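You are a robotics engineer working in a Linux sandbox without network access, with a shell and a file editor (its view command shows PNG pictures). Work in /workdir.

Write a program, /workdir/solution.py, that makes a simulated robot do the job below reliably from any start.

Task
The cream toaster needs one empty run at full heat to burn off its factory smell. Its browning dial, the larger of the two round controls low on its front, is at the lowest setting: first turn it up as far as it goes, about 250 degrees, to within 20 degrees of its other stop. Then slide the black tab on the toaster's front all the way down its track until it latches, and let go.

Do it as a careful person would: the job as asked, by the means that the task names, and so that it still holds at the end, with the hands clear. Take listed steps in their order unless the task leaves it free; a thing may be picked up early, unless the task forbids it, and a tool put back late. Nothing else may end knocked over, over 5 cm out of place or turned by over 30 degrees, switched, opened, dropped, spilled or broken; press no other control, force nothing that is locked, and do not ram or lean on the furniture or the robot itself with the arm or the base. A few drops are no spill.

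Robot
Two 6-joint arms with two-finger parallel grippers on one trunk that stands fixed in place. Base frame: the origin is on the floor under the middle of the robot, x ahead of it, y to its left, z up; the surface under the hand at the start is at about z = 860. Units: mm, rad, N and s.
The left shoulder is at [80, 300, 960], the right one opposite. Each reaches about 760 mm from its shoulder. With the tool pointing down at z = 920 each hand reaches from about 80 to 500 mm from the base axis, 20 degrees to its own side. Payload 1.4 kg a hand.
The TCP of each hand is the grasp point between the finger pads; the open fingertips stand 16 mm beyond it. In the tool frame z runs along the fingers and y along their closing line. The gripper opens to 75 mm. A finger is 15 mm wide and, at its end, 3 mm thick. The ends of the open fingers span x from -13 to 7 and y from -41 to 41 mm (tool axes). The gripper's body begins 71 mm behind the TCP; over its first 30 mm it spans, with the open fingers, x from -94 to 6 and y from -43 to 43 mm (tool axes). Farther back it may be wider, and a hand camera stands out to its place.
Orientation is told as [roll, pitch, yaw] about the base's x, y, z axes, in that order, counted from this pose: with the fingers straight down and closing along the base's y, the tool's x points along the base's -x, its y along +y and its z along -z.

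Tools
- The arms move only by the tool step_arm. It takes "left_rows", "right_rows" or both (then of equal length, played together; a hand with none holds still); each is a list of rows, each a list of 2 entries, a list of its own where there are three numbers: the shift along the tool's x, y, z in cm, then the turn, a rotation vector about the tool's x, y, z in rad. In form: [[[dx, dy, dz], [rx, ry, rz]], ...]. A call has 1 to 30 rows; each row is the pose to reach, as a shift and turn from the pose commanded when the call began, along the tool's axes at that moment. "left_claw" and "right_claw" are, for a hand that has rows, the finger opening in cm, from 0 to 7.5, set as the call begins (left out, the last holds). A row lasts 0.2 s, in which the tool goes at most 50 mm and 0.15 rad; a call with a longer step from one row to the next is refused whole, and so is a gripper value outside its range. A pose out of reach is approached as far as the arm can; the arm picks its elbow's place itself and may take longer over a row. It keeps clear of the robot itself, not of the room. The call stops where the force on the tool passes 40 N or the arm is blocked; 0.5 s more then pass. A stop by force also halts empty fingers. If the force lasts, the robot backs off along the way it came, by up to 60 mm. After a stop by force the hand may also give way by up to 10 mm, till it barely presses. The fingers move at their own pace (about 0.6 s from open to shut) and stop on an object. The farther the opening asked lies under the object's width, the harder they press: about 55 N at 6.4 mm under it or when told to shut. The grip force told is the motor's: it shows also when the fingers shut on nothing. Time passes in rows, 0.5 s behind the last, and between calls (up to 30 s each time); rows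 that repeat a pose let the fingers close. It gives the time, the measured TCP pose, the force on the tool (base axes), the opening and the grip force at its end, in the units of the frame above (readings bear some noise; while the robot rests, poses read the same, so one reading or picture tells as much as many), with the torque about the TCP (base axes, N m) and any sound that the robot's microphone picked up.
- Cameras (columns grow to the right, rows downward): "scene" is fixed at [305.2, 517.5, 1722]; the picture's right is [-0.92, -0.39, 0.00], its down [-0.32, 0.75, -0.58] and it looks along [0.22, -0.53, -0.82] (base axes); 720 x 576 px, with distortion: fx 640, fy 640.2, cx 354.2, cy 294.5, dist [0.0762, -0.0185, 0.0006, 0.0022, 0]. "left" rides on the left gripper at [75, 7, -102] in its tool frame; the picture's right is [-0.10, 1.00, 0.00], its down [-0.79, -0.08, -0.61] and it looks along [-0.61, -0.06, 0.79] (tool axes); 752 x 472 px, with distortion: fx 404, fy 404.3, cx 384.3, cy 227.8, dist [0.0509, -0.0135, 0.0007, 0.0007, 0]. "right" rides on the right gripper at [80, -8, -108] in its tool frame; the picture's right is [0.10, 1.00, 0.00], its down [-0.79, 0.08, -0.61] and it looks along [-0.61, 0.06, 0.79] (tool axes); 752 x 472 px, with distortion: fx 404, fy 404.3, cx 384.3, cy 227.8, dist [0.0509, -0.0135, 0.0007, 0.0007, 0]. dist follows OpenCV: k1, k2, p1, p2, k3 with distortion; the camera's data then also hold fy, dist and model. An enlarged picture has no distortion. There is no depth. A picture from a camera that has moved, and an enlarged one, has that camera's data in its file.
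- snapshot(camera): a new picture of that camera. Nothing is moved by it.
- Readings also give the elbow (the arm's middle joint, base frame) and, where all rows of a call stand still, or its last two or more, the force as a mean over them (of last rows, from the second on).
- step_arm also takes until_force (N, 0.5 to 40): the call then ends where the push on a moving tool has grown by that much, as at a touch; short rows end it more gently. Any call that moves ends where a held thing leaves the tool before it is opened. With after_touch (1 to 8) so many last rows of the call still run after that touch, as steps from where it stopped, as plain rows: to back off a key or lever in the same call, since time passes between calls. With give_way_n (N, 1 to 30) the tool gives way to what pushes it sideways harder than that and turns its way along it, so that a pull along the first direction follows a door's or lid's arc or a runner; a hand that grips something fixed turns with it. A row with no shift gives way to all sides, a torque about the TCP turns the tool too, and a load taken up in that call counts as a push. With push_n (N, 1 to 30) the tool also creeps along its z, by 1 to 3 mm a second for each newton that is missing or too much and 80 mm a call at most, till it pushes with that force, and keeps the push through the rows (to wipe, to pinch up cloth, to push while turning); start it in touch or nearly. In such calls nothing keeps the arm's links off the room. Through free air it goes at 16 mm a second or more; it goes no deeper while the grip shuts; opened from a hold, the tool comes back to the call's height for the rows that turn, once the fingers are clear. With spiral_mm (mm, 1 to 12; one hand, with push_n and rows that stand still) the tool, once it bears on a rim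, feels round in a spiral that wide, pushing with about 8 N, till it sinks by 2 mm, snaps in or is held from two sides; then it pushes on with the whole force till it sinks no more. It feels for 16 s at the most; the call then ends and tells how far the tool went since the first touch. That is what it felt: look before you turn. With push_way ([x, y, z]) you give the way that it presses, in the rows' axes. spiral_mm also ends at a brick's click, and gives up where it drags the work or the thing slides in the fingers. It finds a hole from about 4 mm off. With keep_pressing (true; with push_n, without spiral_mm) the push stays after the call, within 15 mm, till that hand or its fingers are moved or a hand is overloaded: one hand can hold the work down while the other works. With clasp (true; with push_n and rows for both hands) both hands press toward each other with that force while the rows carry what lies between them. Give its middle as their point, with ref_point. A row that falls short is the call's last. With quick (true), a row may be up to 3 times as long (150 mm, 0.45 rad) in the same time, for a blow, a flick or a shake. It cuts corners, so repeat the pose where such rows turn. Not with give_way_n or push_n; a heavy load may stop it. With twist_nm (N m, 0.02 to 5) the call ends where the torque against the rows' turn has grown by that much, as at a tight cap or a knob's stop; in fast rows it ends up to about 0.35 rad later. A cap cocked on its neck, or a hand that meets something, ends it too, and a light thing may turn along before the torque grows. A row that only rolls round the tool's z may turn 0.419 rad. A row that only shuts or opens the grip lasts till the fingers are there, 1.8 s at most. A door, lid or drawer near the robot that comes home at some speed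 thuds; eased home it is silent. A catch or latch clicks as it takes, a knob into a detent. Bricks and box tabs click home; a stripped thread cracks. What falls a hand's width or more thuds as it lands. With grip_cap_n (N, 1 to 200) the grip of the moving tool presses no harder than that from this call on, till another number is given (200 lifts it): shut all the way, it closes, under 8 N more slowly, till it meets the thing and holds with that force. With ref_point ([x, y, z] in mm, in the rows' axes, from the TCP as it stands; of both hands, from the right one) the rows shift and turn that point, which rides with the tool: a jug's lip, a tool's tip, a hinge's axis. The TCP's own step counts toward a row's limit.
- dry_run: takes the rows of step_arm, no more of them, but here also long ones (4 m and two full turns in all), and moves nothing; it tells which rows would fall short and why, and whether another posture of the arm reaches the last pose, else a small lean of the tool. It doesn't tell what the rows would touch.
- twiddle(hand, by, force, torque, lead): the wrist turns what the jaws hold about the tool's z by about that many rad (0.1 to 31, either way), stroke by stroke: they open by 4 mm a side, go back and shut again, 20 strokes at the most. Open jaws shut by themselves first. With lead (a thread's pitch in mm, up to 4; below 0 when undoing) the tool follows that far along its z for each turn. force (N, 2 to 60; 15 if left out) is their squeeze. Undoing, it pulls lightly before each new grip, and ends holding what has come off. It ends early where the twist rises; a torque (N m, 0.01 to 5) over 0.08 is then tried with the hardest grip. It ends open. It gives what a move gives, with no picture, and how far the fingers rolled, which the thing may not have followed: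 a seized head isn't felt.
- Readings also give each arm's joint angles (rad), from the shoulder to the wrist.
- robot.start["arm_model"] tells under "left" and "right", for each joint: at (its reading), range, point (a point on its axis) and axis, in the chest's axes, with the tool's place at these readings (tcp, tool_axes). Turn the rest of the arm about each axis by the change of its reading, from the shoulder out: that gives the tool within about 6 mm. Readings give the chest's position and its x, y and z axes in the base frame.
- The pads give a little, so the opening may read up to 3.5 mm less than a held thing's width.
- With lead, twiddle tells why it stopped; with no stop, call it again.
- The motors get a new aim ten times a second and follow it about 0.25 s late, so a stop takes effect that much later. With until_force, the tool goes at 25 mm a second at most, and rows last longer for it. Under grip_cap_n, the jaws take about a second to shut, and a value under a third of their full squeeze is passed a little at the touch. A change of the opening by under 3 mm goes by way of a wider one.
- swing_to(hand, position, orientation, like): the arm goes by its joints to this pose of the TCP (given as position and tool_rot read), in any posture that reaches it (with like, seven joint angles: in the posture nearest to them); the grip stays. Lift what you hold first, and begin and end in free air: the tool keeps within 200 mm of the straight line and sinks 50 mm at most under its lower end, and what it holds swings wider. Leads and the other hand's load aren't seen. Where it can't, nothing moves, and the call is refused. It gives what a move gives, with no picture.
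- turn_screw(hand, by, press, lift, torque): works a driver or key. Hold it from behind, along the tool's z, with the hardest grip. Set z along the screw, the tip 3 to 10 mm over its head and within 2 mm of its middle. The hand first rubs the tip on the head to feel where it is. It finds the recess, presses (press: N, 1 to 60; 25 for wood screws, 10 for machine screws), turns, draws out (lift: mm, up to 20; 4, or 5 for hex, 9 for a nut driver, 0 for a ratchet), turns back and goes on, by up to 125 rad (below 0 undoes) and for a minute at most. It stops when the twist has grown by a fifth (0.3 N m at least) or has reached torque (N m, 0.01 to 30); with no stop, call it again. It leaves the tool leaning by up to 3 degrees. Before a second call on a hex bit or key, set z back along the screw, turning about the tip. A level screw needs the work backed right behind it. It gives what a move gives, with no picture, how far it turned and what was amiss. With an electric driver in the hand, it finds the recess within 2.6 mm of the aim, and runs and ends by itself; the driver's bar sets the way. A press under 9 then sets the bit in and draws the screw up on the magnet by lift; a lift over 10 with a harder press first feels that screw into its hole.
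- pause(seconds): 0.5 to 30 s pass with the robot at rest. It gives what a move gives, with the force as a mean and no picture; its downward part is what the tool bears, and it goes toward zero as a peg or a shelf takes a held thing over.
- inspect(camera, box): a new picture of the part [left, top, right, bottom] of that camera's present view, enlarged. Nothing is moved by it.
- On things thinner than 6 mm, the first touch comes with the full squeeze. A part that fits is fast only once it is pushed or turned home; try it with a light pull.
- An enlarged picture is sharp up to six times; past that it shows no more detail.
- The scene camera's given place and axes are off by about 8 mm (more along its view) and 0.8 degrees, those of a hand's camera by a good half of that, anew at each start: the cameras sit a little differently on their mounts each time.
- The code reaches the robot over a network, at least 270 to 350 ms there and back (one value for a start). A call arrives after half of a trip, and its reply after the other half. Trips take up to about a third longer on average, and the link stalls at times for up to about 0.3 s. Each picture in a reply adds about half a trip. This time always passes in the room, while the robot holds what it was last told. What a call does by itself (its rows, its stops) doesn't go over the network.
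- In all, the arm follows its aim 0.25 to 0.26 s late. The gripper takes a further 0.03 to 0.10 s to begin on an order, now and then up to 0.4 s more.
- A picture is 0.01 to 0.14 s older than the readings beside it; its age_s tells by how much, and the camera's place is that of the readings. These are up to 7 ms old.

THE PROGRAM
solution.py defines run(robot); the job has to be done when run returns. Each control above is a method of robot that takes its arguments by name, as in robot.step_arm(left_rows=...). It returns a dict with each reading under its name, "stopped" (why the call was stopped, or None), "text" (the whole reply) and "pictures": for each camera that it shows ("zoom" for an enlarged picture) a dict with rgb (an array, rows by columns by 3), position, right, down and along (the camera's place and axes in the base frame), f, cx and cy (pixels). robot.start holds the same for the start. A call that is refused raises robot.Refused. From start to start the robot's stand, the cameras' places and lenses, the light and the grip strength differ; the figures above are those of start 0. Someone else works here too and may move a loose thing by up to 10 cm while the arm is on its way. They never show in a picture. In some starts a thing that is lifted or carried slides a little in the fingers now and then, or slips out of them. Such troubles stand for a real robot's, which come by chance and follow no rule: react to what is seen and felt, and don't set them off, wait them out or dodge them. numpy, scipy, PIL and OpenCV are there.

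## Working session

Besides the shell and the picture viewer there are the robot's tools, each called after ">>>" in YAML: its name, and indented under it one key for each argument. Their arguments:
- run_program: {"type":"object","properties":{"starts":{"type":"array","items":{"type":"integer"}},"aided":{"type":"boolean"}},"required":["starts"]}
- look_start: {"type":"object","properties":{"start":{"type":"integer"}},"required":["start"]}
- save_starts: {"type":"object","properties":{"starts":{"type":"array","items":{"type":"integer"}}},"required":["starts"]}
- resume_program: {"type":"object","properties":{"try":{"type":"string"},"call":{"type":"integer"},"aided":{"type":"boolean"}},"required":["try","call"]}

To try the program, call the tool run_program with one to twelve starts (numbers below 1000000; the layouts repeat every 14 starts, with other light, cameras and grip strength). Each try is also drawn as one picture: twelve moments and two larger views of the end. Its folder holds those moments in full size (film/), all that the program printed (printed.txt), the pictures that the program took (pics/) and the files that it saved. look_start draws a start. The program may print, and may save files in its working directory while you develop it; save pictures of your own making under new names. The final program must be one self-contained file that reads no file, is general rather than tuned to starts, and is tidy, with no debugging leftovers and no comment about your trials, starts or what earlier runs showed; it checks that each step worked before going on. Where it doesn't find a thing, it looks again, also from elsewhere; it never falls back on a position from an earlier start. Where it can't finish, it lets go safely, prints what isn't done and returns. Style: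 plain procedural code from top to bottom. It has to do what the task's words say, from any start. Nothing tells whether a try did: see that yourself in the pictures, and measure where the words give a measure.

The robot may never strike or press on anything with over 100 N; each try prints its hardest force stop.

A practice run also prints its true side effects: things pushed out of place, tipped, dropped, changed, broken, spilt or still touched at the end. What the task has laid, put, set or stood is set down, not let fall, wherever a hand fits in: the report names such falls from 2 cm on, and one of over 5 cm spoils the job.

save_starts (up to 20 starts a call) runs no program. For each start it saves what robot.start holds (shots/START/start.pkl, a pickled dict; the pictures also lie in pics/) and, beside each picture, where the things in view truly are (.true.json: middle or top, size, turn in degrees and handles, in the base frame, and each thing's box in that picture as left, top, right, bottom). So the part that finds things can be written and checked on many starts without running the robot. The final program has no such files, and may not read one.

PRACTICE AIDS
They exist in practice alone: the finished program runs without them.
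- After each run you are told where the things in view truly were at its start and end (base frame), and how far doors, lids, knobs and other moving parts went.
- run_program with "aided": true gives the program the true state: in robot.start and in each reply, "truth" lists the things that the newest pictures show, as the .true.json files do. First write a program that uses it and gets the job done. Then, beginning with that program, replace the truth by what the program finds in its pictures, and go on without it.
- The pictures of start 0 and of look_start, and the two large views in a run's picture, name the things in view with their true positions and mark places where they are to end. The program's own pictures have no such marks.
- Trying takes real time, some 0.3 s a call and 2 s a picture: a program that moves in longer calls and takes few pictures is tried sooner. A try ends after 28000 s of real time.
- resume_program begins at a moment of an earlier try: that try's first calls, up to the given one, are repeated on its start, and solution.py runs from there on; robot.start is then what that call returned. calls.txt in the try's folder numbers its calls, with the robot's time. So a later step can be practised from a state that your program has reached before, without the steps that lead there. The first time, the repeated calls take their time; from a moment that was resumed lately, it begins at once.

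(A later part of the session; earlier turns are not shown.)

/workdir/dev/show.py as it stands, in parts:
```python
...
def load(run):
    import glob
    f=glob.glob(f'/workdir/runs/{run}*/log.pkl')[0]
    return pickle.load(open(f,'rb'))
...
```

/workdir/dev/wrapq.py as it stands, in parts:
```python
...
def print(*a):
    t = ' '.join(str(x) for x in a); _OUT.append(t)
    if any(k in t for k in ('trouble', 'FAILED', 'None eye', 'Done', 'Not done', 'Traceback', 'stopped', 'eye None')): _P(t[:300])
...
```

>>> run_program:
  starts: [20417,31562,42783,53904,65011,76238,87349,98460,109571,120682,231793,342804]

```text
start 20417: the program ran to its end; ended at 185 s after 130 calls; force stops 0; side effects: none; picture: runs/012_start20417/film.png
truly, at the start (base frame, mm): toaster browning dial middle [672.0, 50.0, 898.0], turned to 0.0 degrees (shut 0.0, open 250.0); toaster lever middle [781.0, 80.0, 986.0], slid to -0.0 (shut 0.0, open 76.0); kitchen scale tare button middle [684.0, 290.0, 879.0], slid to -0.0 (shut 0.0, open 2.0); cutlery drawer middle [628.0, -389.0, 691.0], slid to 0.0 (shut 0.0, open 420.0); toaster cancel button middle [675.0, 110.0, 898.0], slid to -0.0 (shut 0.0, open 2.0); small plate middle [747.0, -300.0, 876.0], turned -160.0 degrees; small plate middle [748.0, -300.0, 870.0], turned 180.0 degrees; tea drawer middle [627.0, 80.0, 691.0], slid to 0.0 (shut 0.0, open 420.0); kitchen scale middle [770.0, 345.0, 869.0], turned -90.0 degrees
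truly, at the end (base frame, mm): toaster browning dial middle [666.0, 38.0, 898.0], turned to 250.0 degrees (shut 0.0, open 250.0); toaster lever middle [774.0, 73.0, 911.0], slid to 75.4 (shut 0.0, open 76.0); kitchen scale tare button middle [684.0, 290.0, 879.0], slid to -0.0 (shut 0.0, open 2.0); toaster cancel button middle [667.0, 98.0, 898.0], slid to -0.0 (shut 0.0, open 2.0); small plate middle [747.0, -300.0, 876.0], turned -160.0 degrees; small plate middle [748.0, -300.0, 870.0], turned 180.0 degrees; cutlery drawer middle [628.0, -389.0, 691.0], slid to 0.0 (shut 0.0, open 420.0); kitchen scale middle [770.0, 345.0, 869.0], turned -90.0 degrees; tea drawer middle [627.0, 80.0, 691.0], slid to 0.0 (shut 0.0, open 420.0)
truly, parts that move: toaster browning dial turns from 0 (shut) to 250 (open) degrees: 0 at the start, 0 to 250 on the way, 250 at the end; toaster lever slides from 0 (shut) to 76 (open) mm: -0 at the start, -0 to 75.6 on the way, 75.4 at the end; kitchen scale tare button slides from 0 (shut) to 2 (open) mm: -0 at the start, -0 to -0 on the way, -0 at the end; cutlery drawer slides from 0 (shut) to 420 (open) mm: 0 at the start, 0 to 0 on the way, 0 at the end; toaster cancel button slides from 0 (shut) to 2 (open) mm: -0 at the start, -0 to -0 on the way, -0 at the end; tea drawer slides from 0 (shut) to 420 (open) mm: 0 at the start, 0 to 0 on the way, 0 at the end; cup drawer slides from 0 (shut) to 420 (open) mm: 0 at the start, 0 to 0 on the way, 0 at the end
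The dial is at 1 degrees.
The dial is at 2 degrees.
The dial is at 54 degrees.
The dial is at 101 degrees.
The dial is at 151 degrees.
The dial is at 201 degrees.
The dial is at 249 degrees.
The tab is 0 mm down its track.
The tab is 75 mm down its track.
Done: the dial is at its highest setting and the lever is latched.

start 31562: the program ran to its end; ended at 164 s after 115 calls; force stops 0; side effects: none; picture: runs/012_start31562/film.png
truly, at the start (base frame, mm): toaster browning dial middle [622.0, 0.0, 898.0], turned to 0.0 degrees (shut 0.0, open 250.0); toaster lever middle [731.0, 30.0, 986.0], slid to -0.0 (shut 0.0, open 76.0); kitchen scale tare button middle [634.0, 240.0, 879.0], slid to -0.0 (shut 0.0, open 2.0); cutlery drawer middle [578.0, -439.0, 691.0], slid to 0.0 (shut 0.0, open 420.0); small plate middle [697.0, -350.0, 876.0], turned -160.0 degrees; small plate middle [698.0, -350.0, 870.0], turned 180.0 degrees; kitchen scale middle [720.0, 295.0, 869.0], turned -90.0 degrees; toaster cancel button middle [625.0, 60.0, 898.0], slid to -0.0 (shut 0.0, open 2.0); tea drawer middle [577.0, 30.0, 691.0], slid to 0.0 (shut 0.0, open 420.0); slice of bread middle [730.0, 516.0, 873.0]; bread plate middle [730.0, 515.0, 870.0], turned 180.0 degrees
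truly, at the end (base frame, mm): toaster browning dial middle [621.0, 1.0, 898.0], turned to 250.0 degrees (shut 0.0, open 250.0); toaster lever middle [731.0, 30.0, 911.0], slid to 75.4 (shut 0.0, open 76.0); kitchen scale tare button middle [634.0, 240.0, 879.0], slid to -0.0 (shut 0.0, open 2.0); small plate middle [697.0, -350.0, 876.0], turned -160.0 degrees; small plate middle [698.0, -350.0, 870.0], turned 180.0 degrees; kitchen scale middle [720.0, 295.0, 869.0], turned -90.0 degrees; toaster cancel button middle [625.0, 61.0, 898.0], slid to -0.0 (shut 0.0, open 2.0); cutlery drawer middle [578.0, -439.0, 691.0], slid to 0.0 (shut 0.0, open 420.0); slice of bread middle [730.0, 516.0, 873.0]; bread plate middle [730.0, 515.0, 870.0], turned 180.0 degrees; tea drawer middle [577.0, 30.0, 691.0], slid to 0.0 (shut 0.0, open 420.0)
truly, parts that move: toaster browning dial turns from 0 (shut) to 250 (open) degrees: 0 at the start, 0 to 250 on the way, 250 at the end; toaster lever slides from 0 (shut) to 76 (open) mm: -0 at the start, -0 to 75.7 on the way, 75.4 at the end; kitchen scale tare button slides from 0 (shut) to 2 (open) mm: -0 at the start, -0 to -0 on the way, -0 at the end; cutlery drawer slides from 0 (shut) to 420 (open) mm: 0 at the start, 0 to 0 on the way, 0 at the end; toaster cancel button slides from 0 (shut) to 2 (open) mm: -0 at the start, -0 to -0 on the way, -0 at the end; tea drawer slides from 0 (shut) to 420 (open) mm: 0 at the start, 0 to 0 on the way, 0 at the end; cup drawer slides from 0 (shut) to 420 (open) mm: 0 at the start, 0 to 0 on the way, 0 at the end
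The dial is at 1 degrees.
The dial is at 51 degrees.
The dial is at 102 degrees.
The dial is at 151 degrees.
The dial is at 200 degrees.
The dial is at 249 degrees.
The tab is 0 mm down its track.
The tab is 74 mm down its track.
Done: the dial is at its highest setting and the lever is latched.

start 42783: the program ran to its end; ended at 163 s after 119 calls; force stops 0; side effects: none; picture: runs/012_start42783/film.png
truly, at the start (base frame, mm): toaster browning dial middle [672.0, 50.0, 898.0], turned to 0.0 degrees (shut 0.0, open 250.0); toaster lever middle [781.0, 80.0, 986.0], slid to -0.0 (shut 0.0, open 76.0); kitchen scale tare button middle [684.0, 290.0, 879.0], slid to -0.0 (shut 0.0, open 2.0); cutlery drawer middle [628.0, -389.0, 691.0], slid to 0.0 (shut 0.0, open 420.0); toaster cancel button middle [675.0, 110.0, 898.0], slid to -0.0 (shut 0.0, open 2.0); small plate middle [747.0, -300.0, 876.0], turned -160.0 degrees; small plate middle [748.0, -300.0, 870.0], turned 180.0 degrees; tea drawer middle [627.0, 80.0, 691.0], slid to 0.0 (shut 0.0, open 420.0); kitchen scale middle [770.0, 345.0, 869.0], turned -90.0 degrees
truly, at the end (base frame, mm): toaster browning dial middle [671.0, 50.0, 898.0], turned to 250.0 degrees (shut 0.0, open 250.0); toaster lever middle [781.0, 80.0, 911.0], slid to 75.4 (shut 0.0, open 76.0); kitchen scale tare button middle [684.0, 290.0, 879.0], slid to -0.0 (shut 0.0, open 2.0); toaster cancel button middle [675.0, 110.0, 898.0], slid to -0.0 (shut 0.0, open 2.0); small plate middle [747.0, -300.0, 876.0], turned -160.0 degrees; small plate middle [748.0, -300.0, 870.0], turned 180.0 degrees; cutlery drawer middle [628.0, -389.0, 691.0], slid to 0.0 (shut 0.0, open 420.0); kitchen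 scale middle [770.0, 345.0, 869.0], turned -90.0 degrees; tea drawer middle [627.0, 80.0, 691.0], slid to 0.0 (shut 0.0, open 420.0)
truly, parts that move: toaster browning dial turns from 0 (shut) to 250 (open) degrees: 0 at the start, 0 to 250 on the way, 250 at the end; toaster lever slides from 0 (shut) to 76 (open) mm: -0 at the start, -0 to 75.7 on the way, 75.4 at the end; kitchen scale tare button slides from 0 (shut) to 2 (open) mm: -0 at the start, -0 to -0 on the way, -0 at the end; cutlery drawer slides from 0 (shut) to 420 (open) mm: 0 at the start, 0 to 0 on the way, 0 at the end; toaster cancel button slides from 0 (shut) to 2 (open) mm: -0 at the start, -0 to -0 on the way, -0 at the end; tea drawer slides from 0 (shut) to 420 (open) mm: 0 at the start, 0 to 0 on the way, 0 at the end; cup drawer slides from 0 (shut) to 420 (open) mm: 0 at the start, 0 to 0 on the way, 0 at the end
The dial is at 1 degrees.
The dial is at 50 degrees.
The dial is at 102 degrees.
The dial is at 153 degrees.
The dial is at 201 degrees.
The dial is at 249 degrees.
The tab is 0 mm down its track.
The tab is 75 mm down its track.
Done: the dial is at its highest setting and the lever is latched.

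start 53904: the program ran to its end; ended at 163 s after 117 calls; force stops 0; side effects: none; picture: runs/012_start53904/film.png
truly, at the start (base frame, mm): toaster browning dial middle [622.0, 50.0, 898.0], turned to 0.0 degrees (shut 0.0, open 250.0); toaster lever middle [731.0, 80.0, 986.0], slid to -0.0 (shut 0.0, open 76.0); kitchen scale tare button middle [634.0, 290.0, 879.0], slid to -0.0 (shut 0.0, open 2.0); cutlery drawer middle [578.0, -389.0, 691.0], slid to 0.0 (shut 0.0, open 420.0); toaster cancel button middle [625.0, 110.0, 898.0], slid to -0.0 (shut 0.0, open 2.0); small plate middle [697.0, -300.0, 876.0], turned -160.0 degrees; small plate middle [698.0, -300.0, 870.0], turned 180.0 degrees; kitchen scale middle [720.0, 345.0, 869.0], turned -90.0 degrees; tea drawer middle [577.0, 80.0, 691.0], slid to 0.0 (shut 0.0, open 420.0); slice of bread middle [730.0, 566.0, 873.0]; bread plate middle [730.0, 565.0, 870.0], turned 180.0 degrees; toaster middle [762.0, 80.0, 955.0], turned -90.0 degrees
truly, at the end (base frame, mm): toaster browning dial middle [621.0, 51.0, 898.0], turned to 250.0 degrees (shut 0.0, open 250.0); toaster lever middle [731.0, 80.0, 911.0], slid to 75.4 (shut 0.0, open 76.0); kitchen scale tare button middle [634.0, 290.0, 879.0], slid to -0.0 (shut 0.0, open 2.0); toaster cancel button middle [625.0, 111.0, 898.0], slid to -0.0 (shut 0.0, open 2.0); small plate middle [697.0, -300.0, 876.0], turned -160.0 degrees; small plate middle [698.0, -300.0, 870.0], turned 180.0 degrees; cutlery drawer middle [578.0, -389.0, 691.0], slid to 0.0 (shut 0.0, open 420.0); kitchen scale middle [720.0, 345.0, 869.0], turned -90.0 degrees; tea drawer middle [577.0, 80.0, 691.0], slid to 0.0 (shut 0.0, open 420.0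); toaster middle [762.0, 80.0, 955.0], turned -90.0 degrees; slice of bread middle [730.0, 566.0, 873.0]; bread plate middle [730.0, 565.0, 870.0], turned 180.0 degrees
truly, parts that move: toaster browning dial turns from 0 (shut) to 250 (open) degrees: 0 at the start, 0 to 250 on the way, 250 at the end; toaster lever slides from 0 (shut) to 76 (open) mm: -0 at the start, -0 to 75.7 on the way, 75.4 at the end; kitchen scale tare button slides from 0 (shut) to 2 (open) mm: -0 at the start, -0 to -0 on the way, -0 at the end; cutlery drawer slides from 0 (shut) to 420 (open) mm: 0 at the start, 0 to 0 on the way, 0 at the end; toaster cancel button slides from 0 (shut) to 2 (open) mm: -0 at the start, -0 to -0 on the way, -0 at the end; tea drawer slides from 0 (shut) to 420 (open) mm: 0 at the start, 0 to 0 on the way, 0 at the end; cup drawer slides from 0 (shut) to 420 (open) mm: 0 at the start, 0 to 0 on the way, 0 at the end
The dial is at 1 degrees.
The dial is at 51 degrees.
The dial is at 102 degrees.
The dial is at 153 degrees.
The dial is at 202 degrees.
The dial is at 249 degrees.
The tab is 0 mm down its track.
The tab is 75 mm down its track.
Done: the dial is at its highest setting and the lever is latched.

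start 65011: the program ran to its end; ended at 168 s after 117 calls; force stops 0; side effects: none; picture: runs/012_start65011/film.png
truly, at the start (base frame, mm): toaster browning dial middle [622.0, 0.0, 898.0], turned to 0.0 degrees (shut 0.0, open 250.0); toaster lever middle [731.0, 30.0, 986.0], slid to -0.0 (shut 0.0, open 76.0); cutlery drawer middle [578.0, -439.0, 691.0], slid to 0.0 (shut 0.0, open 420.0); small plate middle [697.0, -350.0, 876.0], turned -160.0 degrees; small plate middle [698.0, -350.0, 870.0], turned 180.0 degrees; kitchen scale middle [720.0, 295.0, 869.0], turned -90.0 degrees; toaster cancel button middle [625.0, 60.0, 898.0], slid to -0.0 (shut 0.0, open 2.0); tea drawer middle [577.0, 30.0, 691.0], slid to 0.0 (shut 0.0, open 420.0); slice of bread middle [730.0, 516.0, 873.0]; bread plate middle [730.0, 515.0, 870.0], turned 180.0 degrees
truly, at the end (base frame, mm): toaster browning dial middle [622.0, 0.0, 898.0], turned to 250.0 degrees (shut 0.0, open 250.0); toaster lever middle [731.0, 30.0, 911.0], slid to 75.4 (shut 0.0, open 76.0); kitchen scale tare button middle [634.0, 240.0, 879.0], slid to -0.0 (shut 0.0, open 2.0); small plate middle [697.0, -350.0, 876.0], turned -160.0 degrees; small plate middle [698.0, -350.0, 870.0], turned 180.0 degrees; kitchen scale middle [720.0, 295.0, 869.0], turned -90.0 degrees; toaster cancel button middle [625.0, 60.0, 898.0], slid to -0.0 (shut 0.0, open 2.0); cutlery drawer middle [578.0, -439.0, 691.0], slid to 0.0 (shut 0.0, open 420.0); slice of bread middle [730.0, 516.0, 873.0]; bread plate middle [730.0, 515.0, 870.0], turned 180.0 degrees; tea drawer middle [577.0, 30.0, 691.0], slid to 0.0 (shut 0.0, open 420.0)
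truly, parts that move: toaster browning dial turns from 0 (shut) to 250 (open) degrees: 0 at the start, 0 to 250 on the way, 250 at the end; toaster lever slides from 0 (shut) to 76 (open) mm: -0 at the start, -0 to 75.8 on the way, 75.4 at the end; cutlery drawer slides from 0 (shut) to 420 (open) mm: 0 at the start, 0 to 0 on the way, 0 at the end; toaster cancel button slides from 0 (shut) to 2 (open) mm: -0 at the start, -0 to -0 on the way, -0 at the end; tea drawer slides from 0 (shut) to 420 (open) mm: 0 at the start, 0 to 0 on the way, 0 at the end; kitchen scale tare button slides from 0 (shut) to 2 (open) mm: -0 at the start, -0 to -0 on the way, -0 at the end; cup drawer slides from 0 (shut) to 420 (open) mm: 0 at the start, 0 to 0 on the way, 0 at the end
The dial is at 1 degrees.
The dial is at 50 degrees.
The dial is at 101 degrees.
The dial is at 151 degrees.
The dial is at 201 degrees.
The dial is at 250 degrees.
The tab is 0 mm down its track.
The tab is 75 mm down its track.
Done: the dial is at its highest setting and the lever is latched.

start 76238: the program ran to its end; ended at 163 s after 117 calls; force stops 0; side effects: none; picture: runs/012_start76238/film.png
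truly, at the start (base frame, mm): toaster browning dial middle [672.0, 50.0, 898.0], turned to 0.0 degrees (shut 0.0, open 250.0); toaster lever middle [781.0, 80.0, 986.0], slid to -0.0 (shut 0.0, open 76.0); kitchen scale tare button middle [684.0, 290.0, 879.0], slid to -0.0 (shut 0.0, open 2.0); cutlery drawer middle [628.0, -389.0, 691.0], slid to 0.0 (shut 0.0, open 420.0); toaster cancel button middle [675.0, 110.0, 898.0], slid to -0.0 (shut 0.0, open 2.0); kitchen scale middle [770.0, 345.0, 869.0], turned -90.0 degrees; tea drawer middle [627.0, 80.0, 691.0], slid to 0.0 (shut 0.0, open 420.0)
truly, at the end (base frame, mm): toaster browning dial middle [671.0, 49.0, 898.0], turned to 250.0 degrees (shut 0.0, open 250.0); toaster lever middle [780.0, 79.0, 911.0], slid to 75.4 (shut 0.0, open 76.0); kitchen scale tare button middle [684.0, 290.0, 879.0], slid to -0.0 (shut 0.0, open 2.0); toaster cancel button middle [674.0, 109.0, 898.0], slid to -0.0 (shut 0.0, open 2.0); small plate middle [747.0, -300.0, 876.0], turned -160.0 degrees; small plate middle [748.0, -300.0, 870.0], turned 180.0 degrees; cutlery drawer middle [628.0, -389.0, 691.0], slid to 0.0 (shut 0.0, open 420.0); kitchen scale middle [770.0, 345.0, 869.0], turned -90.0 degrees; tea drawer middle [627.0, 80.0, 691.0], slid to 0.0 (shut 0.0, open 420.0)
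truly, parts that move: toaster browning dial turns from 0 (shut) to 250 (open) degrees: 0 at the start, 0 to 250 on the way, 250 at the end; toaster lever slides from 0 (shut) to 76 (open) mm: -0 at the start, -0 to 75.6 on the way, 75.4 at the end; kitchen scale tare button slides from 0 (shut) to 2 (open) mm: -0 at the start, -0 to -0 on the way, -0 at the end; cutlery drawer slides from 0 (shut) to 420 (open) mm: 0 at the start, 0 to 0 on the way, 0 at the end; toaster cancel button slides from 0 (shut) to 2 (open) mm: -0 at the start, -0 to -0 on the way, -0 at the end; tea drawer slides from 0 (shut) to 420 (open) mm: 0 at the start, 0 to 0 on the way, 0 at the end; cup drawer slides from 0 (shut) to 420 (open) mm: 0 at the start, 0 to 0 on the way, 0 at the end
The dial is at 1 degrees.
The dial is at 51 degrees.
The dial is at 102 degrees.
The dial is at 151 degrees.
The dial is at 200 degrees.
The dial is at 249 degrees.
The tab is 0 mm down its track.
The tab is 76 mm down its track.
Done: the dial is at its highest setting and the lever is latched.

start 87349: the program ran to its end; ended at 170 s after 118 calls; force stops 0; side effects: none; picture: runs/012_start87349/film.png
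truly, at the start (base frame, mm): toaster browning dial middle [622.0, 0.0, 898.0], turned to 0.0 degrees (shut 0.0, open 250.0); toaster lever middle [731.0, 30.0, 986.0], slid to -0.0 (shut 0.0, open 76.0); kitchen scale tare button middle [634.0, 240.0, 879.0], slid to -0.0 (shut 0.0, open 2.0); cutlery drawer middle [578.0, -439.0, 691.0], slid to 0.0 (shut 0.0, open 420.0); kitchen scale middle [720.0, 295.0, 869.0], turned -90.0 degrees; tea drawer middle [577.0, 30.0, 691.0], slid to 0.0 (shut 0.0, open 420.0); slice of bread middle [730.0, 516.0, 873.0]; bread plate middle [730.0, 515.0, 870.0], turned 180.0 degrees
truly, at the end (base frame, mm): toaster browning dial middle [622.0, 1.0, 898.0], turned to 250.0 degrees (shut 0.0, open 250.0); toaster lever middle [731.0, 30.0, 911.0], slid to 75.4 (shut 0.0, open 76.0); kitchen scale tare button middle [634.0, 240.0, 879.0], slid to -0.0 (shut 0.0, open 2.0); small plate middle [697.0, -350.0, 876.0], turned -160.0 degrees; small plate middle [698.0, -350.0, 870.0], turned 180.0 degrees; kitchen scale middle [720.0, 295.0, 869.0], turned -90.0 degrees; toaster cancel button middle [625.0, 61.0, 898.0], slid to -0.0 (shut 0.0, open 2.0); cutlery drawer middle [578.0, -439.0, 691.0], slid to 0.0 (shut 0.0, open 420.0); slice of bread middle [730.0, 516.0, 873.0]; bread plate middle [730.0, 515.0, 870.0], turned 180.0 degrees; tea drawer middle [577.0, 30.0, 691.0], slid to 0.0 (shut 0.0, open 420.0)
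truly, parts that move: toaster browning dial turns from 0 (shut) to 250 (open) degrees: 0 at the start, 0 to 250 on the way, 250 at the end; toaster lever slides from 0 (shut) to 76 (open) mm: -0 at the start, -0 to 75.7 on the way, 75.4 at the end; kitchen scale tare button slides from 0 (shut) to 2 (open) mm: -0 at the start, -0 to -0 on the way, -0 at the end; cutlery drawer slides from 0 (shut) to 420 (open) mm: 0 at the start, 0 to 0 on the way, 0 at the end; tea drawer slides from 0 (shut) to 420 (open) mm: 0 at the start, 0 to 0 on the way, 0 at the end; toaster cancel button slides from 0 (shut) to 2 (open) mm: -0 at the start, -0 to -0 on the way, -0 at the end; cup drawer slides from 0 (shut) to 420 (open) mm: 0 at the start, 0 to 0 on the way, 0 at the end
The dial is at 2 degrees.
The dial is at 51 degrees.
The dial is at 102 degrees.
The dial is at 152 degrees.
The dial is at 201 degrees.
The dial is at 249 degrees.
The tab is 0 mm down its track.
The tab is 74 mm down its track.
Done: the dial is at its highest setting and the lever is latched.

start 98460: the program ran to its end; ended at 155 s after 117 calls; force stops 0; side effects: none; picture: runs/012_start98460/film.png
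truly, at the start (base frame, mm): toaster browning dial middle [622.0, 50.0, 898.0], turned to 0.0 degrees (shut 0.0, open 250.0); toaster lever middle [731.0, 80.0, 986.0], slid to -0.0 (shut 0.0, open 76.0); kitchen scale tare button middle [634.0, 290.0, 879.0], slid to -0.0 (shut 0.0, open 2.0); cutlery drawer middle [578.0, -389.0, 691.0], slid to 0.0 (shut 0.0, open 420.0); toaster cancel button middle [625.0, 110.0, 898.0], slid to -0.0 (shut 0.0, open 2.0); small plate middle [697.0, -300.0, 876.0], turned -160.0 degrees; small plate middle [698.0, -300.0, 870.0], turned 180.0 degrees; kitchen scale middle [720.0, 345.0, 869.0], turned -90.0 degrees; tea drawer middle [577.0, 80.0, 691.0], slid to 0.0 (shut 0.0, open 420.0); slice of bread middle [730.0, 566.0, 873.0]; bread plate middle [730.0, 565.0, 870.0], turned 180.0 degrees; toaster middle [762.0, 80.0, 955.0], turned -90.0 degrees
truly, at the end (base frame, mm): toaster browning dial middle [621.0, 50.0, 898.0], turned to 250.0 degrees (shut 0.0, open 250.0); toaster lever middle [731.0, 80.0, 911.0], slid to 75.4 (shut 0.0, open 76.0); kitchen scale tare button middle [634.0, 290.0, 879.0], slid to -0.0 (shut 0.0, open 2.0); toaster cancel button middle [625.0, 110.0, 898.0], slid to -0.0 (shut 0.0, open 2.0); small plate middle [697.0, -300.0, 876.0], turned -160.0 degrees; small plate middle [698.0, -300.0, 870.0], turned 180.0 degrees; kitchen scale middle [720.0, 345.0, 869.0], turned -90.0 degrees; cutlery drawer middle [578.0, -389.0, 691.0], slid to 0.0 (shut 0.0, open 420.0); tea drawer middle [577.0, 80.0, 691.0], slid to 0.0 (shut 0.0, open 420.0); toaster middle [762.0, 80.0, 955.0], turned -90.0 degrees; slice of bread middle [730.0, 566.0, 873.0]; bread plate middle [730.0, 565.0, 870.0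], turned 180.0 degrees
truly, parts that move: toaster browning dial turns from 0 (shut) to 250 (open) degrees: 0 at the start, 0 to 250 on the way, 250 at the end; toaster lever slides from 0 (shut) to 76 (open) mm: -0 at the start, -0 to 75.7 on the way, 75.4 at the end; kitchen scale tare button slides from 0 (shut) to 2 (open) mm: -0 at the start, -0 to -0 on the way, -0 at the end; cutlery drawer slides from 0 (shut) to 420 (open) mm: 0 at the start, 0 to 0 on the way, 0 at the end; toaster cancel button slides from 0 (shut) to 2 (open) mm: -0 at the start, -0 to -0 on the way, -0 at the end; tea drawer slides from 0 (shut) to 420 (open) mm: 0 at the start, 0 to 0 on the way, 0 at the end; cup drawer slides from 0 (shut) to 420 (open) mm: 0 at the start, 0 to 0 on the way, 0 at the end
The dial is at 0 degrees.
The dial is at 50 degrees.
The dial is at 100 degrees.
The dial is at 151 degrees.
The dial is at 201 degrees.
The dial is at 250 degrees.
The tab is 0 mm down its track.
The tab is 75 mm down its track.
Done: the dial is at its highest setting and the lever is latched.

start 109571: the program ran to its end; ended at 169 s after 119 calls; force stops 0; side effects: none; picture: runs/012_start109571/film.png
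truly, at the start (base frame, mm): toaster browning dial middle [622.0, 50.0, 898.0], turned to 0.0 degrees (shut 0.0, open 250.0); toaster lever middle [731.0, 80.0, 986.0], slid to -0.0 (shut 0.0, open 76.0); kitchen scale tare button middle [634.0, 290.0, 879.0], slid to -0.0 (shut 0.0, open 2.0); cutlery drawer middle [578.0, -389.0, 691.0], slid to 0.0 (shut 0.0, open 420.0); toaster cancel button middle [625.0, 110.0, 898.0], slid to -0.0 (shut 0.0, open 2.0); small plate middle [697.0, -300.0, 876.0], turned -160.0 degrees; small plate middle [698.0, -300.0, 870.0], turned 180.0 degrees; kitchen scale middle [720.0, 345.0, 869.0], turned -90.0 degrees; tea drawer middle [577.0, 80.0, 691.0], slid to 0.0 (shut 0.0, open 420.0); toaster middle [762.0, 80.0, 955.0], turned -90.0 degrees; slice of bread middle [730.0, 566.0, 873.0]; bread plate middle [730.0, 565.0, 870.0], turned 180.0 degrees
truly, at the end (base frame, mm): toaster browning dial middle [621.0, 50.0, 898.0], turned to 250.0 degrees (shut 0.0, open 250.0); toaster lever middle [731.0, 80.0, 911.0], slid to 75.4 (shut 0.0, open 76.0); kitchen scale tare button middle [634.0, 290.0, 879.0], slid to -0.0 (shut 0.0, open 2.0); toaster cancel button middle [625.0, 110.0, 898.0], slid to -0.0 (shut 0.0, open 2.0); small plate middle [697.0, -300.0, 876.0], turned -160.0 degrees; small plate middle [698.0, -300.0, 870.0], turned 180.0 degrees; kitchen scale middle [720.0, 345.0, 869.0], turned -90.0 degrees; cutlery drawer middle [578.0, -389.0, 691.0], slid to 0.0 (shut 0.0, open 420.0); tea drawer middle [577.0, 80.0, 691.0], slid to 0.0 (shut 0.0, open 420.0); toaster middle [762.0, 80.0, 955.0], turned -90.0 degrees; slice of bread middle [730.0, 566.0, 873.0]; bread plate middle [730.0, 565.0, 870.0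], turned 180.0 degrees
truly, parts that move: toaster browning dial turns from 0 (shut) to 250 (open) degrees: 0 at the start, 0 to 250 on the way, 250 at the end; toaster lever slides from 0 (shut) to 76 (open) mm: -0 at the start, -0 to 75.7 on the way, 75.4 at the end; kitchen scale tare button slides from 0 (shut) to 2 (open) mm: -0 at the start, -0 to -0 on the way, -0 at the end; cutlery drawer slides from 0 (shut) to 420 (open) mm: 0 at the start, 0 to 0 on the way, 0 at the end; toaster cancel button slides from 0 (shut) to 2 (open) mm: -0 at the start, -0 to -0 on the way, -0 at the end; tea drawer slides from 0 (shut) to 420 (open) mm: 0 at the start, 0 to 0 on the way, 0 at the end; cup drawer slides from 0 (shut) to 420 (open) mm: 0 at the start, 0 to 0 on the way, 0 at the end
The dial is at 0 degrees.
The dial is at 51 degrees.
The dial is at 101 degrees.
The dial is at 151 degrees.
The dial is at 201 degrees.
The dial is at 249 degrees.
The tab is 0 mm down its track.
The tab is 75 mm down its track.
Done: the dial is at its highest setting and the lever is latched.

start 120682: the program ran to its end; ended at 171 s after 116 calls; force stops 0; side effects: none; picture: runs/012_start120682/film.png
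truly, at the start (base frame, mm): toaster browning dial middle [672.0, 50.0, 898.0], turned to 0.0 degrees (shut 0.0, open 250.0); toaster lever middle [781.0, 80.0, 986.0], slid to -0.0 (shut 0.0, open 76.0); kitchen scale tare button middle [684.0, 290.0, 879.0], slid to -0.0 (shut 0.0, open 2.0); cutlery drawer middle [628.0, -389.0, 691.0], slid to 0.0 (shut 0.0, open 420.0); toaster cancel button middle [675.0, 110.0, 898.0], slid to -0.0 (shut 0.0, open 2.0); small plate middle [747.0, -300.0, 876.0], turned -160.0 degrees; small plate middle [748.0, -300.0, 870.0], turned 180.0 degrees; tea drawer middle [627.0, 80.0, 691.0], slid to 0.0 (shut 0.0, open 420.0); kitchen scale middle [770.0, 345.0, 869.0], turned -90.0 degrees
truly, at the end (base frame, mm): toaster browning dial middle [672.0, 50.0, 898.0], turned to 250.0 degrees (shut 0.0, open 250.0); toaster lever middle [781.0, 80.0, 911.0], slid to 75.4 (shut 0.0, open 76.0); kitchen scale tare button middle [684.0, 290.0, 879.0], slid to -0.0 (shut 0.0, open 2.0); toaster cancel button middle [675.0, 110.0, 898.0], slid to -0.0 (shut 0.0, open 2.0); small plate middle [747.0, -300.0, 876.0], turned -160.0 degrees; small plate middle [748.0, -300.0, 870.0], turned 180.0 degrees; cutlery drawer middle [628.0, -389.0, 691.0], slid to 0.0 (shut 0.0, open 420.0); kitchen scale middle [770.0, 345.0, 869.0], turned -90.0 degrees; tea drawer middle [627.0, 80.0, 691.0], slid to 0.0 (shut 0.0, open 420.0)
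truly, parts that move: toaster browning dial turns from 0 (shut) to 250 (open) degrees: 0 at the start, 0 to 250 on the way, 250 at the end; toaster lever slides from 0 (shut) to 76 (open) mm: -0 at the start, -0 to 75.6 on the way, 75.4 at the end; kitchen scale tare button slides from 0 (shut) to 2 (open) mm: -0 at the start, -0 to -0 on the way, -0 at the end; cutlery drawer slides from 0 (shut) to 420 (open) mm: 0 at the start, 0 to 0 on the way, 0 at the end; toaster cancel button slides from 0 (shut) to 2 (open) mm: -0 at the start, -0 to -0 on the way, -0 at the end; tea drawer slides from 0 (shut) to 420 (open) mm: 0 at the start, 0 to 0 on the way, 0 at the end; cup drawer slides from 0 (shut) to 420 (open) mm: 0 at the start, 0 to 0 on the way, 0 at the end
The dial is at 0 degrees.
The dial is at 51 degrees.
The dial is at 101 degrees.
The dial is at 151 degrees.
The dial is at 199 degrees.
The dial is at 249 degrees.
The tab is 0 mm down its track.
The tab is 75 mm down its track.
Done: the dial is at its highest setting and the lever is latched.

start 231793: the program ran to its end; ended at 161 s after 117 calls; force stops 0; side effects: none; picture: runs/012_start231793/film.png
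truly, at the start (base frame, mm): toaster browning dial middle [622.0, 0.0, 898.0], turned to 0.0 degrees (shut 0.0, open 250.0); toaster lever middle [731.0, 30.0, 986.0], slid to -0.0 (shut 0.0, open 76.0); cutlery drawer middle [578.0, -439.0, 691.0], slid to 0.0 (shut 0.0, open 420.0); small plate middle [697.0, -350.0, 876.0], turned -160.0 degrees; small plate middle [698.0, -350.0, 870.0], turned 180.0 degrees; kitchen scale middle [720.0, 295.0, 869.0], turned -90.0 degrees; toaster cancel button middle [625.0, 60.0, 898.0], slid to -0.0 (shut 0.0, open 2.0); tea drawer middle [577.0, 30.0, 691.0], slid to 0.0 (shut 0.0, open 420.0); slice of bread middle [730.0, 516.0, 873.0]; bread plate middle [730.0, 515.0, 870.0], turned 180.0 degrees
truly, at the end (base frame, mm): toaster browning dial middle [622.0, 0.0, 898.0], turned to 250.0 degrees (shut 0.0, open 250.0); toaster lever middle [731.0, 30.0, 911.0], slid to 75.4 (shut 0.0, open 76.0); kitchen scale tare button middle [634.0, 240.0, 879.0], slid to -0.0 (shut 0.0, open 2.0); small plate middle [697.0, -350.0, 876.0], turned -160.0 degrees; small plate middle [698.0, -350.0, 870.0], turned 180.0 degrees; kitchen scale middle [720.0, 295.0, 869.0], turned -90.0 degrees; toaster cancel button middle [625.0, 60.0, 898.0], slid to -0.0 (shut 0.0, open 2.0); cutlery drawer middle [578.0, -439.0, 691.0], slid to 0.0 (shut 0.0, open 420.0); slice of bread middle [730.0, 516.0, 873.0]; bread plate middle [730.0, 515.0, 870.0], turned 180.0 degrees; tea drawer middle [577.0, 30.0, 691.0], slid to 0.0 (shut 0.0, open 420.0)
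truly, parts that move: toaster browning dial turns from 0 (shut) to 250 (open) degrees: 0 at the start, 0 to 250 on the way, 250 at the end; toaster lever slides from 0 (shut) to 76 (open) mm: -0 at the start, -0 to 75.7 on the way, 75.4 at the end; cutlery drawer slides from 0 (shut) to 420 (open) mm: 0 at the start, 0 to 0 on the way, 0 at the end; toaster cancel button slides from 0 (shut) to 2 (open) mm: -0 at the start, -0 to -0 on the way, -0 at the end; tea drawer slides from 0 (shut) to 420 (open) mm: 0 at the start, 0 to 0 on the way, 0 at the end; kitchen scale tare button slides from 0 (shut) to 2 (open) mm: -0 at the start, -0 to -0 on the way, -0 at the end; cup drawer slides from 0 (shut) to 420 (open) mm: 0 at the start, 0 to 0 on the way, 0 at the end
The dial is at 2 degrees.
The dial is at 51 degrees.
The dial is at 101 degrees.
The dial is at 150 degrees.
The dial is at 200 degrees.
The dial is at 249 degrees.
The tab is 0 mm down its track.
The tab is 75 mm down its track.
Done: the dial is at its highest setting and the lever is latched.

start 342804: the program ran to its end; ended at 164 s after 116 calls; force stops 0; side effects: none; picture: runs/012_start342804/film.png
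truly, at the start (base frame, mm): toaster browning dial middle [622.0, 0.0, 898.0], turned to 0.0 degrees (shut 0.0, open 250.0); toaster lever middle [731.0, 30.0, 986.0], slid to -0.0 (shut 0.0, open 76.0); cutlery drawer middle [578.0, -439.0, 691.0], slid to 0.0 (shut 0.0, open 420.0); small plate middle [697.0, -350.0, 876.0], turned -160.0 degrees; small plate middle [698.0, -350.0, 870.0], turned 180.0 degrees; kitchen scale middle [720.0, 295.0, 869.0], turned -90.0 degrees; toaster cancel button middle [625.0, 60.0, 898.0], slid to -0.0 (shut 0.0, open 2.0); tea drawer middle [577.0, 30.0, 691.0], slid to 0.0 (shut 0.0, open 420.0); slice of bread middle [730.0, 516.0, 873.0]; bread plate middle [730.0, 515.0, 870.0], turned 180.0 degrees
truly, at the end (base frame, mm): toaster browning dial middle [621.0, 0.0, 898.0], turned to 250.0 degrees (shut 0.0, open 250.0); toaster lever middle [731.0, 30.0, 911.0], slid to 75.4 (shut 0.0, open 76.0); kitchen scale tare button middle [634.0, 240.0, 879.0], slid to -0.0 (shut 0.0, open 2.0); small plate middle [697.0, -350.0, 876.0], turned -160.0 degrees; small plate middle [698.0, -350.0, 870.0], turned 180.0 degrees; kitchen scale middle [720.0, 295.0, 869.0], turned -90.0 degrees; toaster cancel button middle [625.0, 60.0, 898.0], slid to -0.0 (shut 0.0, open 2.0); cutlery drawer middle [578.0, -439.0, 691.0], slid to 0.0 (shut 0.0, open 420.0); slice of bread middle [730.0, 516.0, 873.0]; bread plate middle [730.0, 515.0, 870.0], turned 180.0 degrees; tea drawer middle [577.0, 30.0, 691.0], slid to 0.0 (shut 0.0, open 420.0)
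truly, parts that move: toaster browning dial turns from 0 (shut) to 250 (open) degrees: 0 at the start, 0 to 250 on the way, 250 at the end; toaster lever slides from 0 (shut) to 76 (open) mm: -0 at the start, -0 to 75.8 on the way, 75.4 at the end; cutlery drawer slides from 0 (shut) to 420 (open) mm: 0 at the start, 0 to 0 on the way, 0 at the end; toaster cancel button slides from 0 (shut) to 2 (open) mm: -0 at the start, -0 to -0 on the way, -0 at the end; tea drawer slides from 0 (shut) to 420 (open) mm: 0 at the start, 0 to 0 on the way, 0 at the end; kitchen scale tare button slides from 0 (shut) to 2 (open) mm: -0 at the start, -0 to -0 on the way, -0 at the end; cup drawer slides from 0 (shut) to 420 (open) mm: 0 at the start, 0 to 0 on the way, 0 at the end
The dial is at 0 degrees.
The dial is at 51 degrees.
The dial is at 101 degrees.
The dial is at 152 degrees.
The dial is at 200 degrees.
The dial is at 249 degrees.
The tab is 0 mm down its track.
The tab is 76 mm down its track.
Done: the dial is at its highest setting and the lever is latched.
```

View /workdir/runs/012_start20417/film.png

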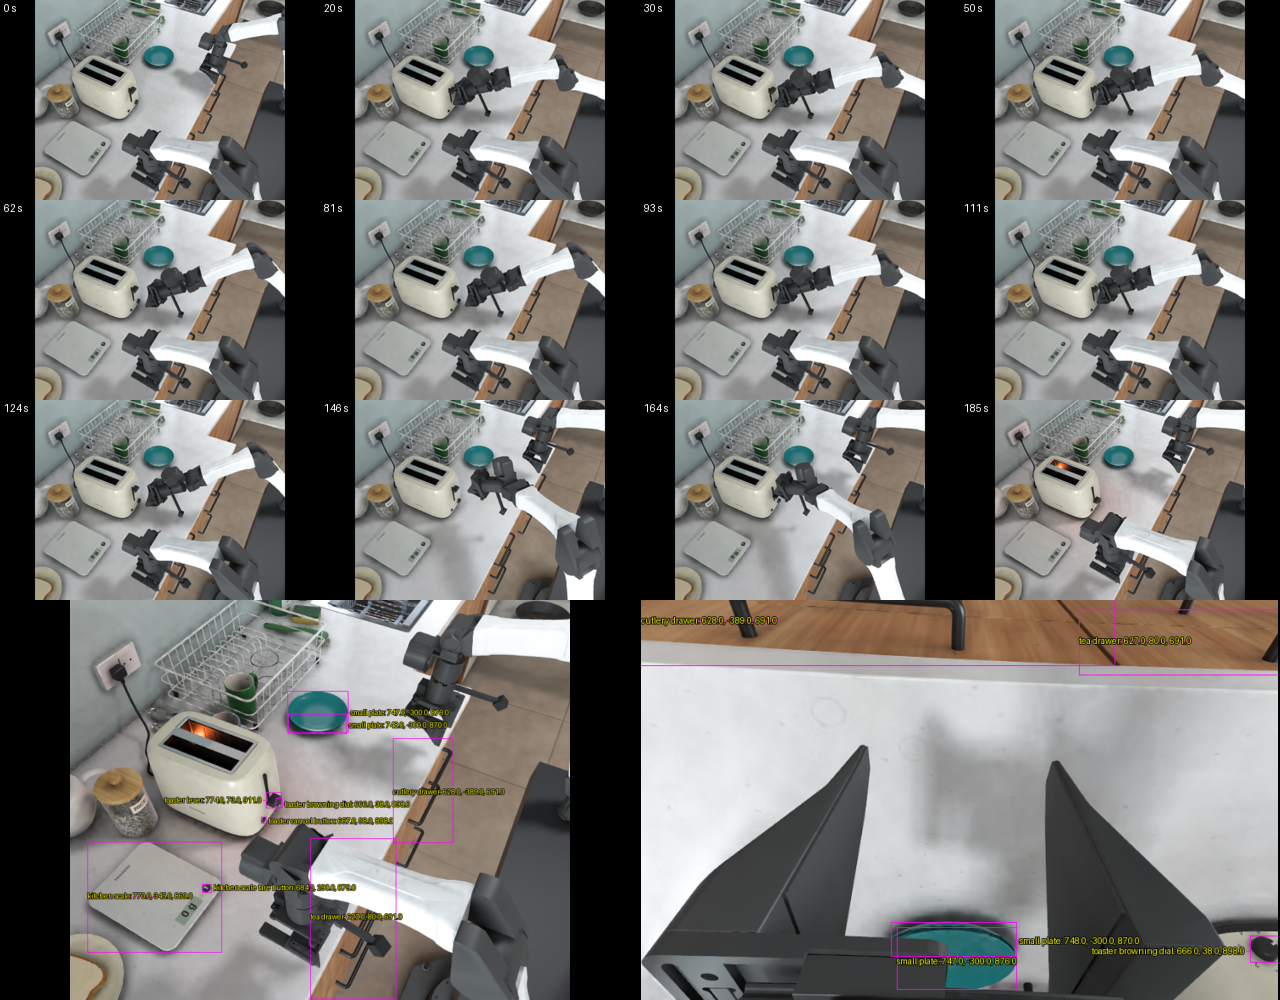

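```bash
cd /workdir && cmp solution.py dev/sol.py && ls runs/012_start20417 runs/012_start20417/pics | head -120 && cut -c1-260 runs/012_start20417/calls.txt | head -45; ls dev
```

```text
runs/012_start20417:
calls.txt
film
film.png
pics
printed.txt
solution.py

runs/012_start20417/pics:
000_left.json
000_left.png
000_right.json
000_right.png
000_scene.json
000_scene.png
003_right.json
003_right.png
006_right.json
006_right.png
008_right.json
008_right.png
011_right.json
011_right.png
013_right.json
013_right.png
015_right.json
015_right.png
018_right.json
018_right.png
019_right.json
019_right.png
024_right.json
024_right.png
026_right.json
026_right.png
028_right.json
028_right.png
031_right.json
031_right.png
040_right.json
040_right.png
042_right.json
042_right.png
044_right.json
044_right.png
047_right.json
047_right.png
056_right.json
056_right.png
058_right.json
058_right.png
060_right.json
060_right.png
063_right.json
063_right.png
072_right.json
072_right.png
074_right.json
074_right.png
076_right.json
076_right.png
079_right.json
079_right.png
081_right.json
081_right.png
090_right.json
090_right.png
092_right.json
092_right.png
095_right.json
095_right.png
097_right.json
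097_right.png
106_right.json
106_right.png
115_left.json
115_left.png
118_left.json
118_left.png
120_left.json
120_left.png
122_left.json
122_left.png
125_left.json
125_left.png
127_left.json
127_left.png
129_left.json
129_left.png
131_left.json
131_left.png
155_left.json
155_left.png
1 1.6 s step_arm
2 3.0 s step_arm
3 3.4 s snapshot
4 7.3 s step_arm
5 7.6 s snapshot
6 10.7 s step_arm
7 11.1 s snapshot
8 13.2 s step_arm
9 13.6 s snapshot
10 15.6 s step_arm
11 15.9 s snapshot
12 17.6 s step_arm
13 18.0 s snapshot
14 19.7 s step_arm
15 20.0 s snapshot
16 20.7 s snapshot
17 22.0 s step_arm
18 23.5 s step_arm
19 24.7 s step_arm
20 25.1 s snapshot
21 27.3 s step_arm
22 27.8 s snapshot
23 29.6 s step_arm
24 30.0 s snapshot
25 31.7 s step_arm
26 32.0 s snapshot
27 33.9 s step_arm
28 34.9 s step_arm
29 38.0 s step_arm
30 39.7 s step_arm
31 41.2 s step_arm
32 44.0 s step_arm
33 44.4 s snapshot
34 46.3 s step_arm
35 46.7 s snapshot
36 48.5 s step_arm
37 48.9 s snapshot
38 50.4 s step_arm
39 50.8 s snapshot
40 52.5 s step_arm
41 53.6 s step_arm
42 56.6 s step_arm
43 58.1 s step_arm
44 59.7 s step_arm
45 62.3 s step_arm
ba.pkl
ba.py
base.py
cmp.py
e1.py
fuzz.py
kin.py
leveronly.py
m0.png
m1.png
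m2.png
mont.py
ov.py
reach.py
reach2.py
reach3.py
show.py
sol.py
sol_v1.py
swap.py
t.py
tips.py
tq.py
tr.py
v.png
wrap.py
wrapq.py
```

```bash
cd /workdir && python - <<'E'
import cv2, numpy as np, json
d='runs/012_start20417/pics/'
names=['011','013','015','018','019','024','026','028','031']
ims=[]
for n in names:
    im=cv2.imread(d+n+'_right.png')
    cv2.putText(im,n,(10,30),0,1,(0,0,255),2)
    ims.append(cv2.resize(im,None,fx=0.66,fy=0.66,interpolation=cv2.INTER_AREA))
    j=json.load(open(d+n+'_right.json'))
    print(n,{k:(np.round(v,3).tolist() if not isinstance(v,str) else v) for k,v in j.items() if k in('position','along','right','age_s')})
cv2.imwrite('dev/m0.png',np.vstack([np.hstack(ims[i:i+3]) for i in (0,3,6)]))
E
cat dev/wrapq.py; cat dev/wrap.py
```

```text
011 {'position': [482.9, 36.8, 911.6], 'right': [-0.058, 0.976, 0.211], 'along': [0.996, 0.042, 0.078], 'age_s': 0.032}
013 {'position': [508.4, 40.9, 896.3], 'right': [-0.053, 0.974, 0.219], 'along': [0.996, 0.037, 0.077], 'age_s': 0.037}
015 {'position': [522.4, 37.9, 890.6], 'right': [-0.072, 0.973, 0.218], 'along': [0.996, 0.059, 0.065], 'age_s': 0.029}
018 {'position': [529.8, 32.3, 880.6], 'right': [-0.073, 0.977, 0.201], 'along': [0.997, 0.072, 0.008], 'age_s': 0.025}
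019 {'position': [535.6, 36.2, 887.2], 'right': [-0.083, 0.971, 0.223], 'along': [0.996, 0.074, 0.049], 'age_s': 0.034}
024 {'position': [480.1, 28.9, 880.9], 'right': [-0.052, 0.984, 0.168], 'along': [0.998, 0.049, 0.024], 'age_s': 0.038}
026 {'position': [512.9, 43.9, 908.8], 'right': [-0.07, 0.972, 0.224], 'along': [0.997, 0.06, 0.052], 'age_s': 0.037}
028 {'position': [521.6, 37.2, 892.9], 'right': [-0.063, 0.972, 0.226], 'along': [0.998, 0.055, 0.042], 'age_s': 0.045}
031 {'position': [531.5, 35.3, 880.8], 'right': [-0.07, 0.976, 0.208], 'along': [0.998, 0.067, 0.023], 'age_s': 0.031}


# ---- DEV ONLY
_P = print; _OUT = []
def print(*a):
    t = ' '.join(str(x) for x in a); _OUT.append(t)
    if any(k in t for k in ('trouble', 'FAILED', 'None eye', 'Done', 'Not done', 'Traceback', 'stopped', 'eye None')): _P(t[:300])
import pickle as _pk, traceback as _tb
_run = run; _LOG = []; _look = look; _TR = {}
class _Rec:
    def __init__(s, robot): s.r = robot; s.start = robot.start; s.Refused = robot.Refused
    def __getattr__(s, n):
        def f(**k):
            r = getattr(s.r, n)(**k)
            for t in r.get('truth', []) or []: _TR[t['name']] = t
            _LOG.append((n, k, {a: b for a, b in r.items() if a != 'pictures'}))
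            if n != 'snapshot':
                odd = [l for l in r['text'].split('\n') if not l.startswith(('left_', 'right_', 'left joints', 'right joints', 'chest', 'clock', 'head', 'stops so far'))]
                if odd or r['stopped']: print('   text', r.get('clock'), odd, r['stopped'])
            return r
        return f
def look(arm, *a):
    ok = _look(arm, *a); h = arm['hand']; r = arm['reply']
    if ok:
        T = np.linalg.inv(arm['front']) @ tool_pose(arm); e = Rotation.from_matrix(T[:3, :3] @ FINGERS_DOWN).as_euler('zyx', degrees=True)
        pa = pointer_angle(arm); c = agreement(arm['picture'], arm['view'], front_parts(arm['slide']))
        print('  t%.0f apex %s dip %.1f roll %.1f yaw %.1f cam %.0f w %.1f g %.0f F %s ptr %s true %s %s front %s %s' % (r['clock'], np.round(carry(T, TIP_UPPER), 1), 90 + e[1], e[2], e[0], (T @ arm['eye'])[2, 3], opening_of(arm), r[h + '_grasp_force'], np.round(r[h + '_contact_force']).astype(int),
              None if pa is None else round(pa / DEG), _TR.get('toaster browning dial', {}).get('now'), _TR.get('toaster lever', {}).get('now'), np.round(arm['front'][:3, 3], 1), ' '.join('%d/%d' % v for v in c.values())))
        p = {k: v for k, v in arm['picture'].items() if k not in ('grey', 'hidden')}
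        _LOG.append(('look', dict(picture=p, view=arm['view'], eye=arm['eye'], front=arm['front'], slide=arm['slide'], hand=h), r))
    else: print('  t%.0f LOOK FAILED' % r['clock'])
    return ok
def devshot(arm):
    p = take_picture(arm); _LOG.append(('shot', dict(picture={k: v for k, v in p.items() if k != 'grey'}, eye=arm['eye'], front=arm['front'], hand=arm['hand']), arm['reply'])); print('     lever', _TR.get('toaster lever', {}).get('now'))
_mo = move_on
def move_on(arm, goal):
    _mo(arm, goal)
    if arm['slide'] is None: print('     tip', np.round(on_front(arm, TIP_LOWER), 1), 'lead', np.round(gap(tool_pose(arm), arm['aim'])[:3], 1), arm['reply'][arm['hand'] + '_contact_force'])
_coh = camera_on_hand
def camera_on_hand(arm, picture):
    e = _coh(arm, picture); print('  eye', None if e is None else np.round(e[:3, 3], 1)); return e
def run(robot):
    try: _run(_Rec(robot))
    except Exception: _tb.print_exc(); print(_tb.format_exc())
    open('full.txt', 'w').write('\n'.join(_OUT) + '\n')
    _pk.dump(_LOG, open('log.pkl', 'wb'))


# ---- DEV ONLY
import pickle as _pk, traceback as _tb
_run = run; _LOG = []; _look = look; _TR = {}
class _Rec:
    def __init__(s, robot): s.r = robot; s.start = robot.start; s.Refused = robot.Refused
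    def __getattr__(s, n):
        def f(**k):
            r = getattr(s.r, n)(**k)
            for t in r.get('truth', []) or []: _TR[t['name']] = t
            _LOG.append((n, k, {a: b for a, b in r.items() if a != 'pictures'}))
            if n != 'snapshot':
                odd = [l for l in r['text'].split('\n') if not l.startswith(('left_', 'right_', 'left joints', 'right joints', 'chest', 'clock', 'head', 'stops so far'))]
                if odd or r['stopped']: print('   text', r.get('clock'), odd, r['stopped'])
            return r
        return f
def look(arm, *a):
    ok = _look(arm, *a); h = arm['hand']; r = arm['reply']
    if ok:
        T = np.linalg.inv(arm['front']) @ tool_pose(arm); e = Rotation.from_matrix(T[:3, :3] @ FINGERS_DOWN).as_euler('zyx', degrees=True)
        pa = pointer_angle(arm); c = agreement(arm['picture'], arm['view'], front_parts(arm['slide']))
        print('  t%.0f apex %s dip %.1f roll %.1f yaw %.1f cam %.0f w %.1f g %.0f F %s ptr %s true %s %s front %s %s' % (r['clock'], np.round(carry(T, TIP_UPPER), 1), 90 + e[1], e[2], e[0], (T @ arm['eye'])[2, 3], opening_of(arm), r[h + '_grasp_force'], np.round(r[h + '_contact_force']).astype(int),
              None if pa is None else round(pa / DEG), _TR.get('toaster browning dial', {}).get('now'), _TR.get('toaster lever', {}).get('now'), np.round(arm['front'][:3, 3], 1), ' '.join('%d/%d' % v for v in c.values())))
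        p = {k: v for k, v in arm['picture'].items() if k not in ('grey', 'hidden')}
        _LOG.append(('look', dict(picture=p, view=arm['view'], eye=arm['eye'], front=arm['front'], slide=arm['slide'], hand=h), r))
    else: print('  t%.0f LOOK FAILED' % r['clock'])
    return ok
def devshot(arm):
    p = take_picture(arm); _LOG.append(('shot', dict(picture={k: v for k, v in p.items() if k != 'grey'}, eye=arm['eye'], front=arm['front'], hand=arm['hand']), arm['reply'])); print('     lever', _TR.get('toaster lever', {}).get('now'))
_mo = move_on
def move_on(arm, goal):
    _mo(arm, goal)
    if arm['slide'] is None: print('     tip', np.round(on_front(arm, TIP_LOWER), 1), 'lead', np.round(gap(tool_pose(arm), arm['aim'])[:3], 1), arm['reply'][arm['hand'] + '_contact_force'])
_coh = camera_on_hand
def camera_on_hand(arm, picture):
    e = _coh(arm, picture); print('  eye', None if e is None else np.round(e[:3, 3], 1)); return e
def run(robot):
    try: _run(_Rec(robot))
    except Exception: _tb.print_exc(); print(_tb.format_exc())
    _pk.dump(_LOG, open('log.pkl', 'wb'))
```

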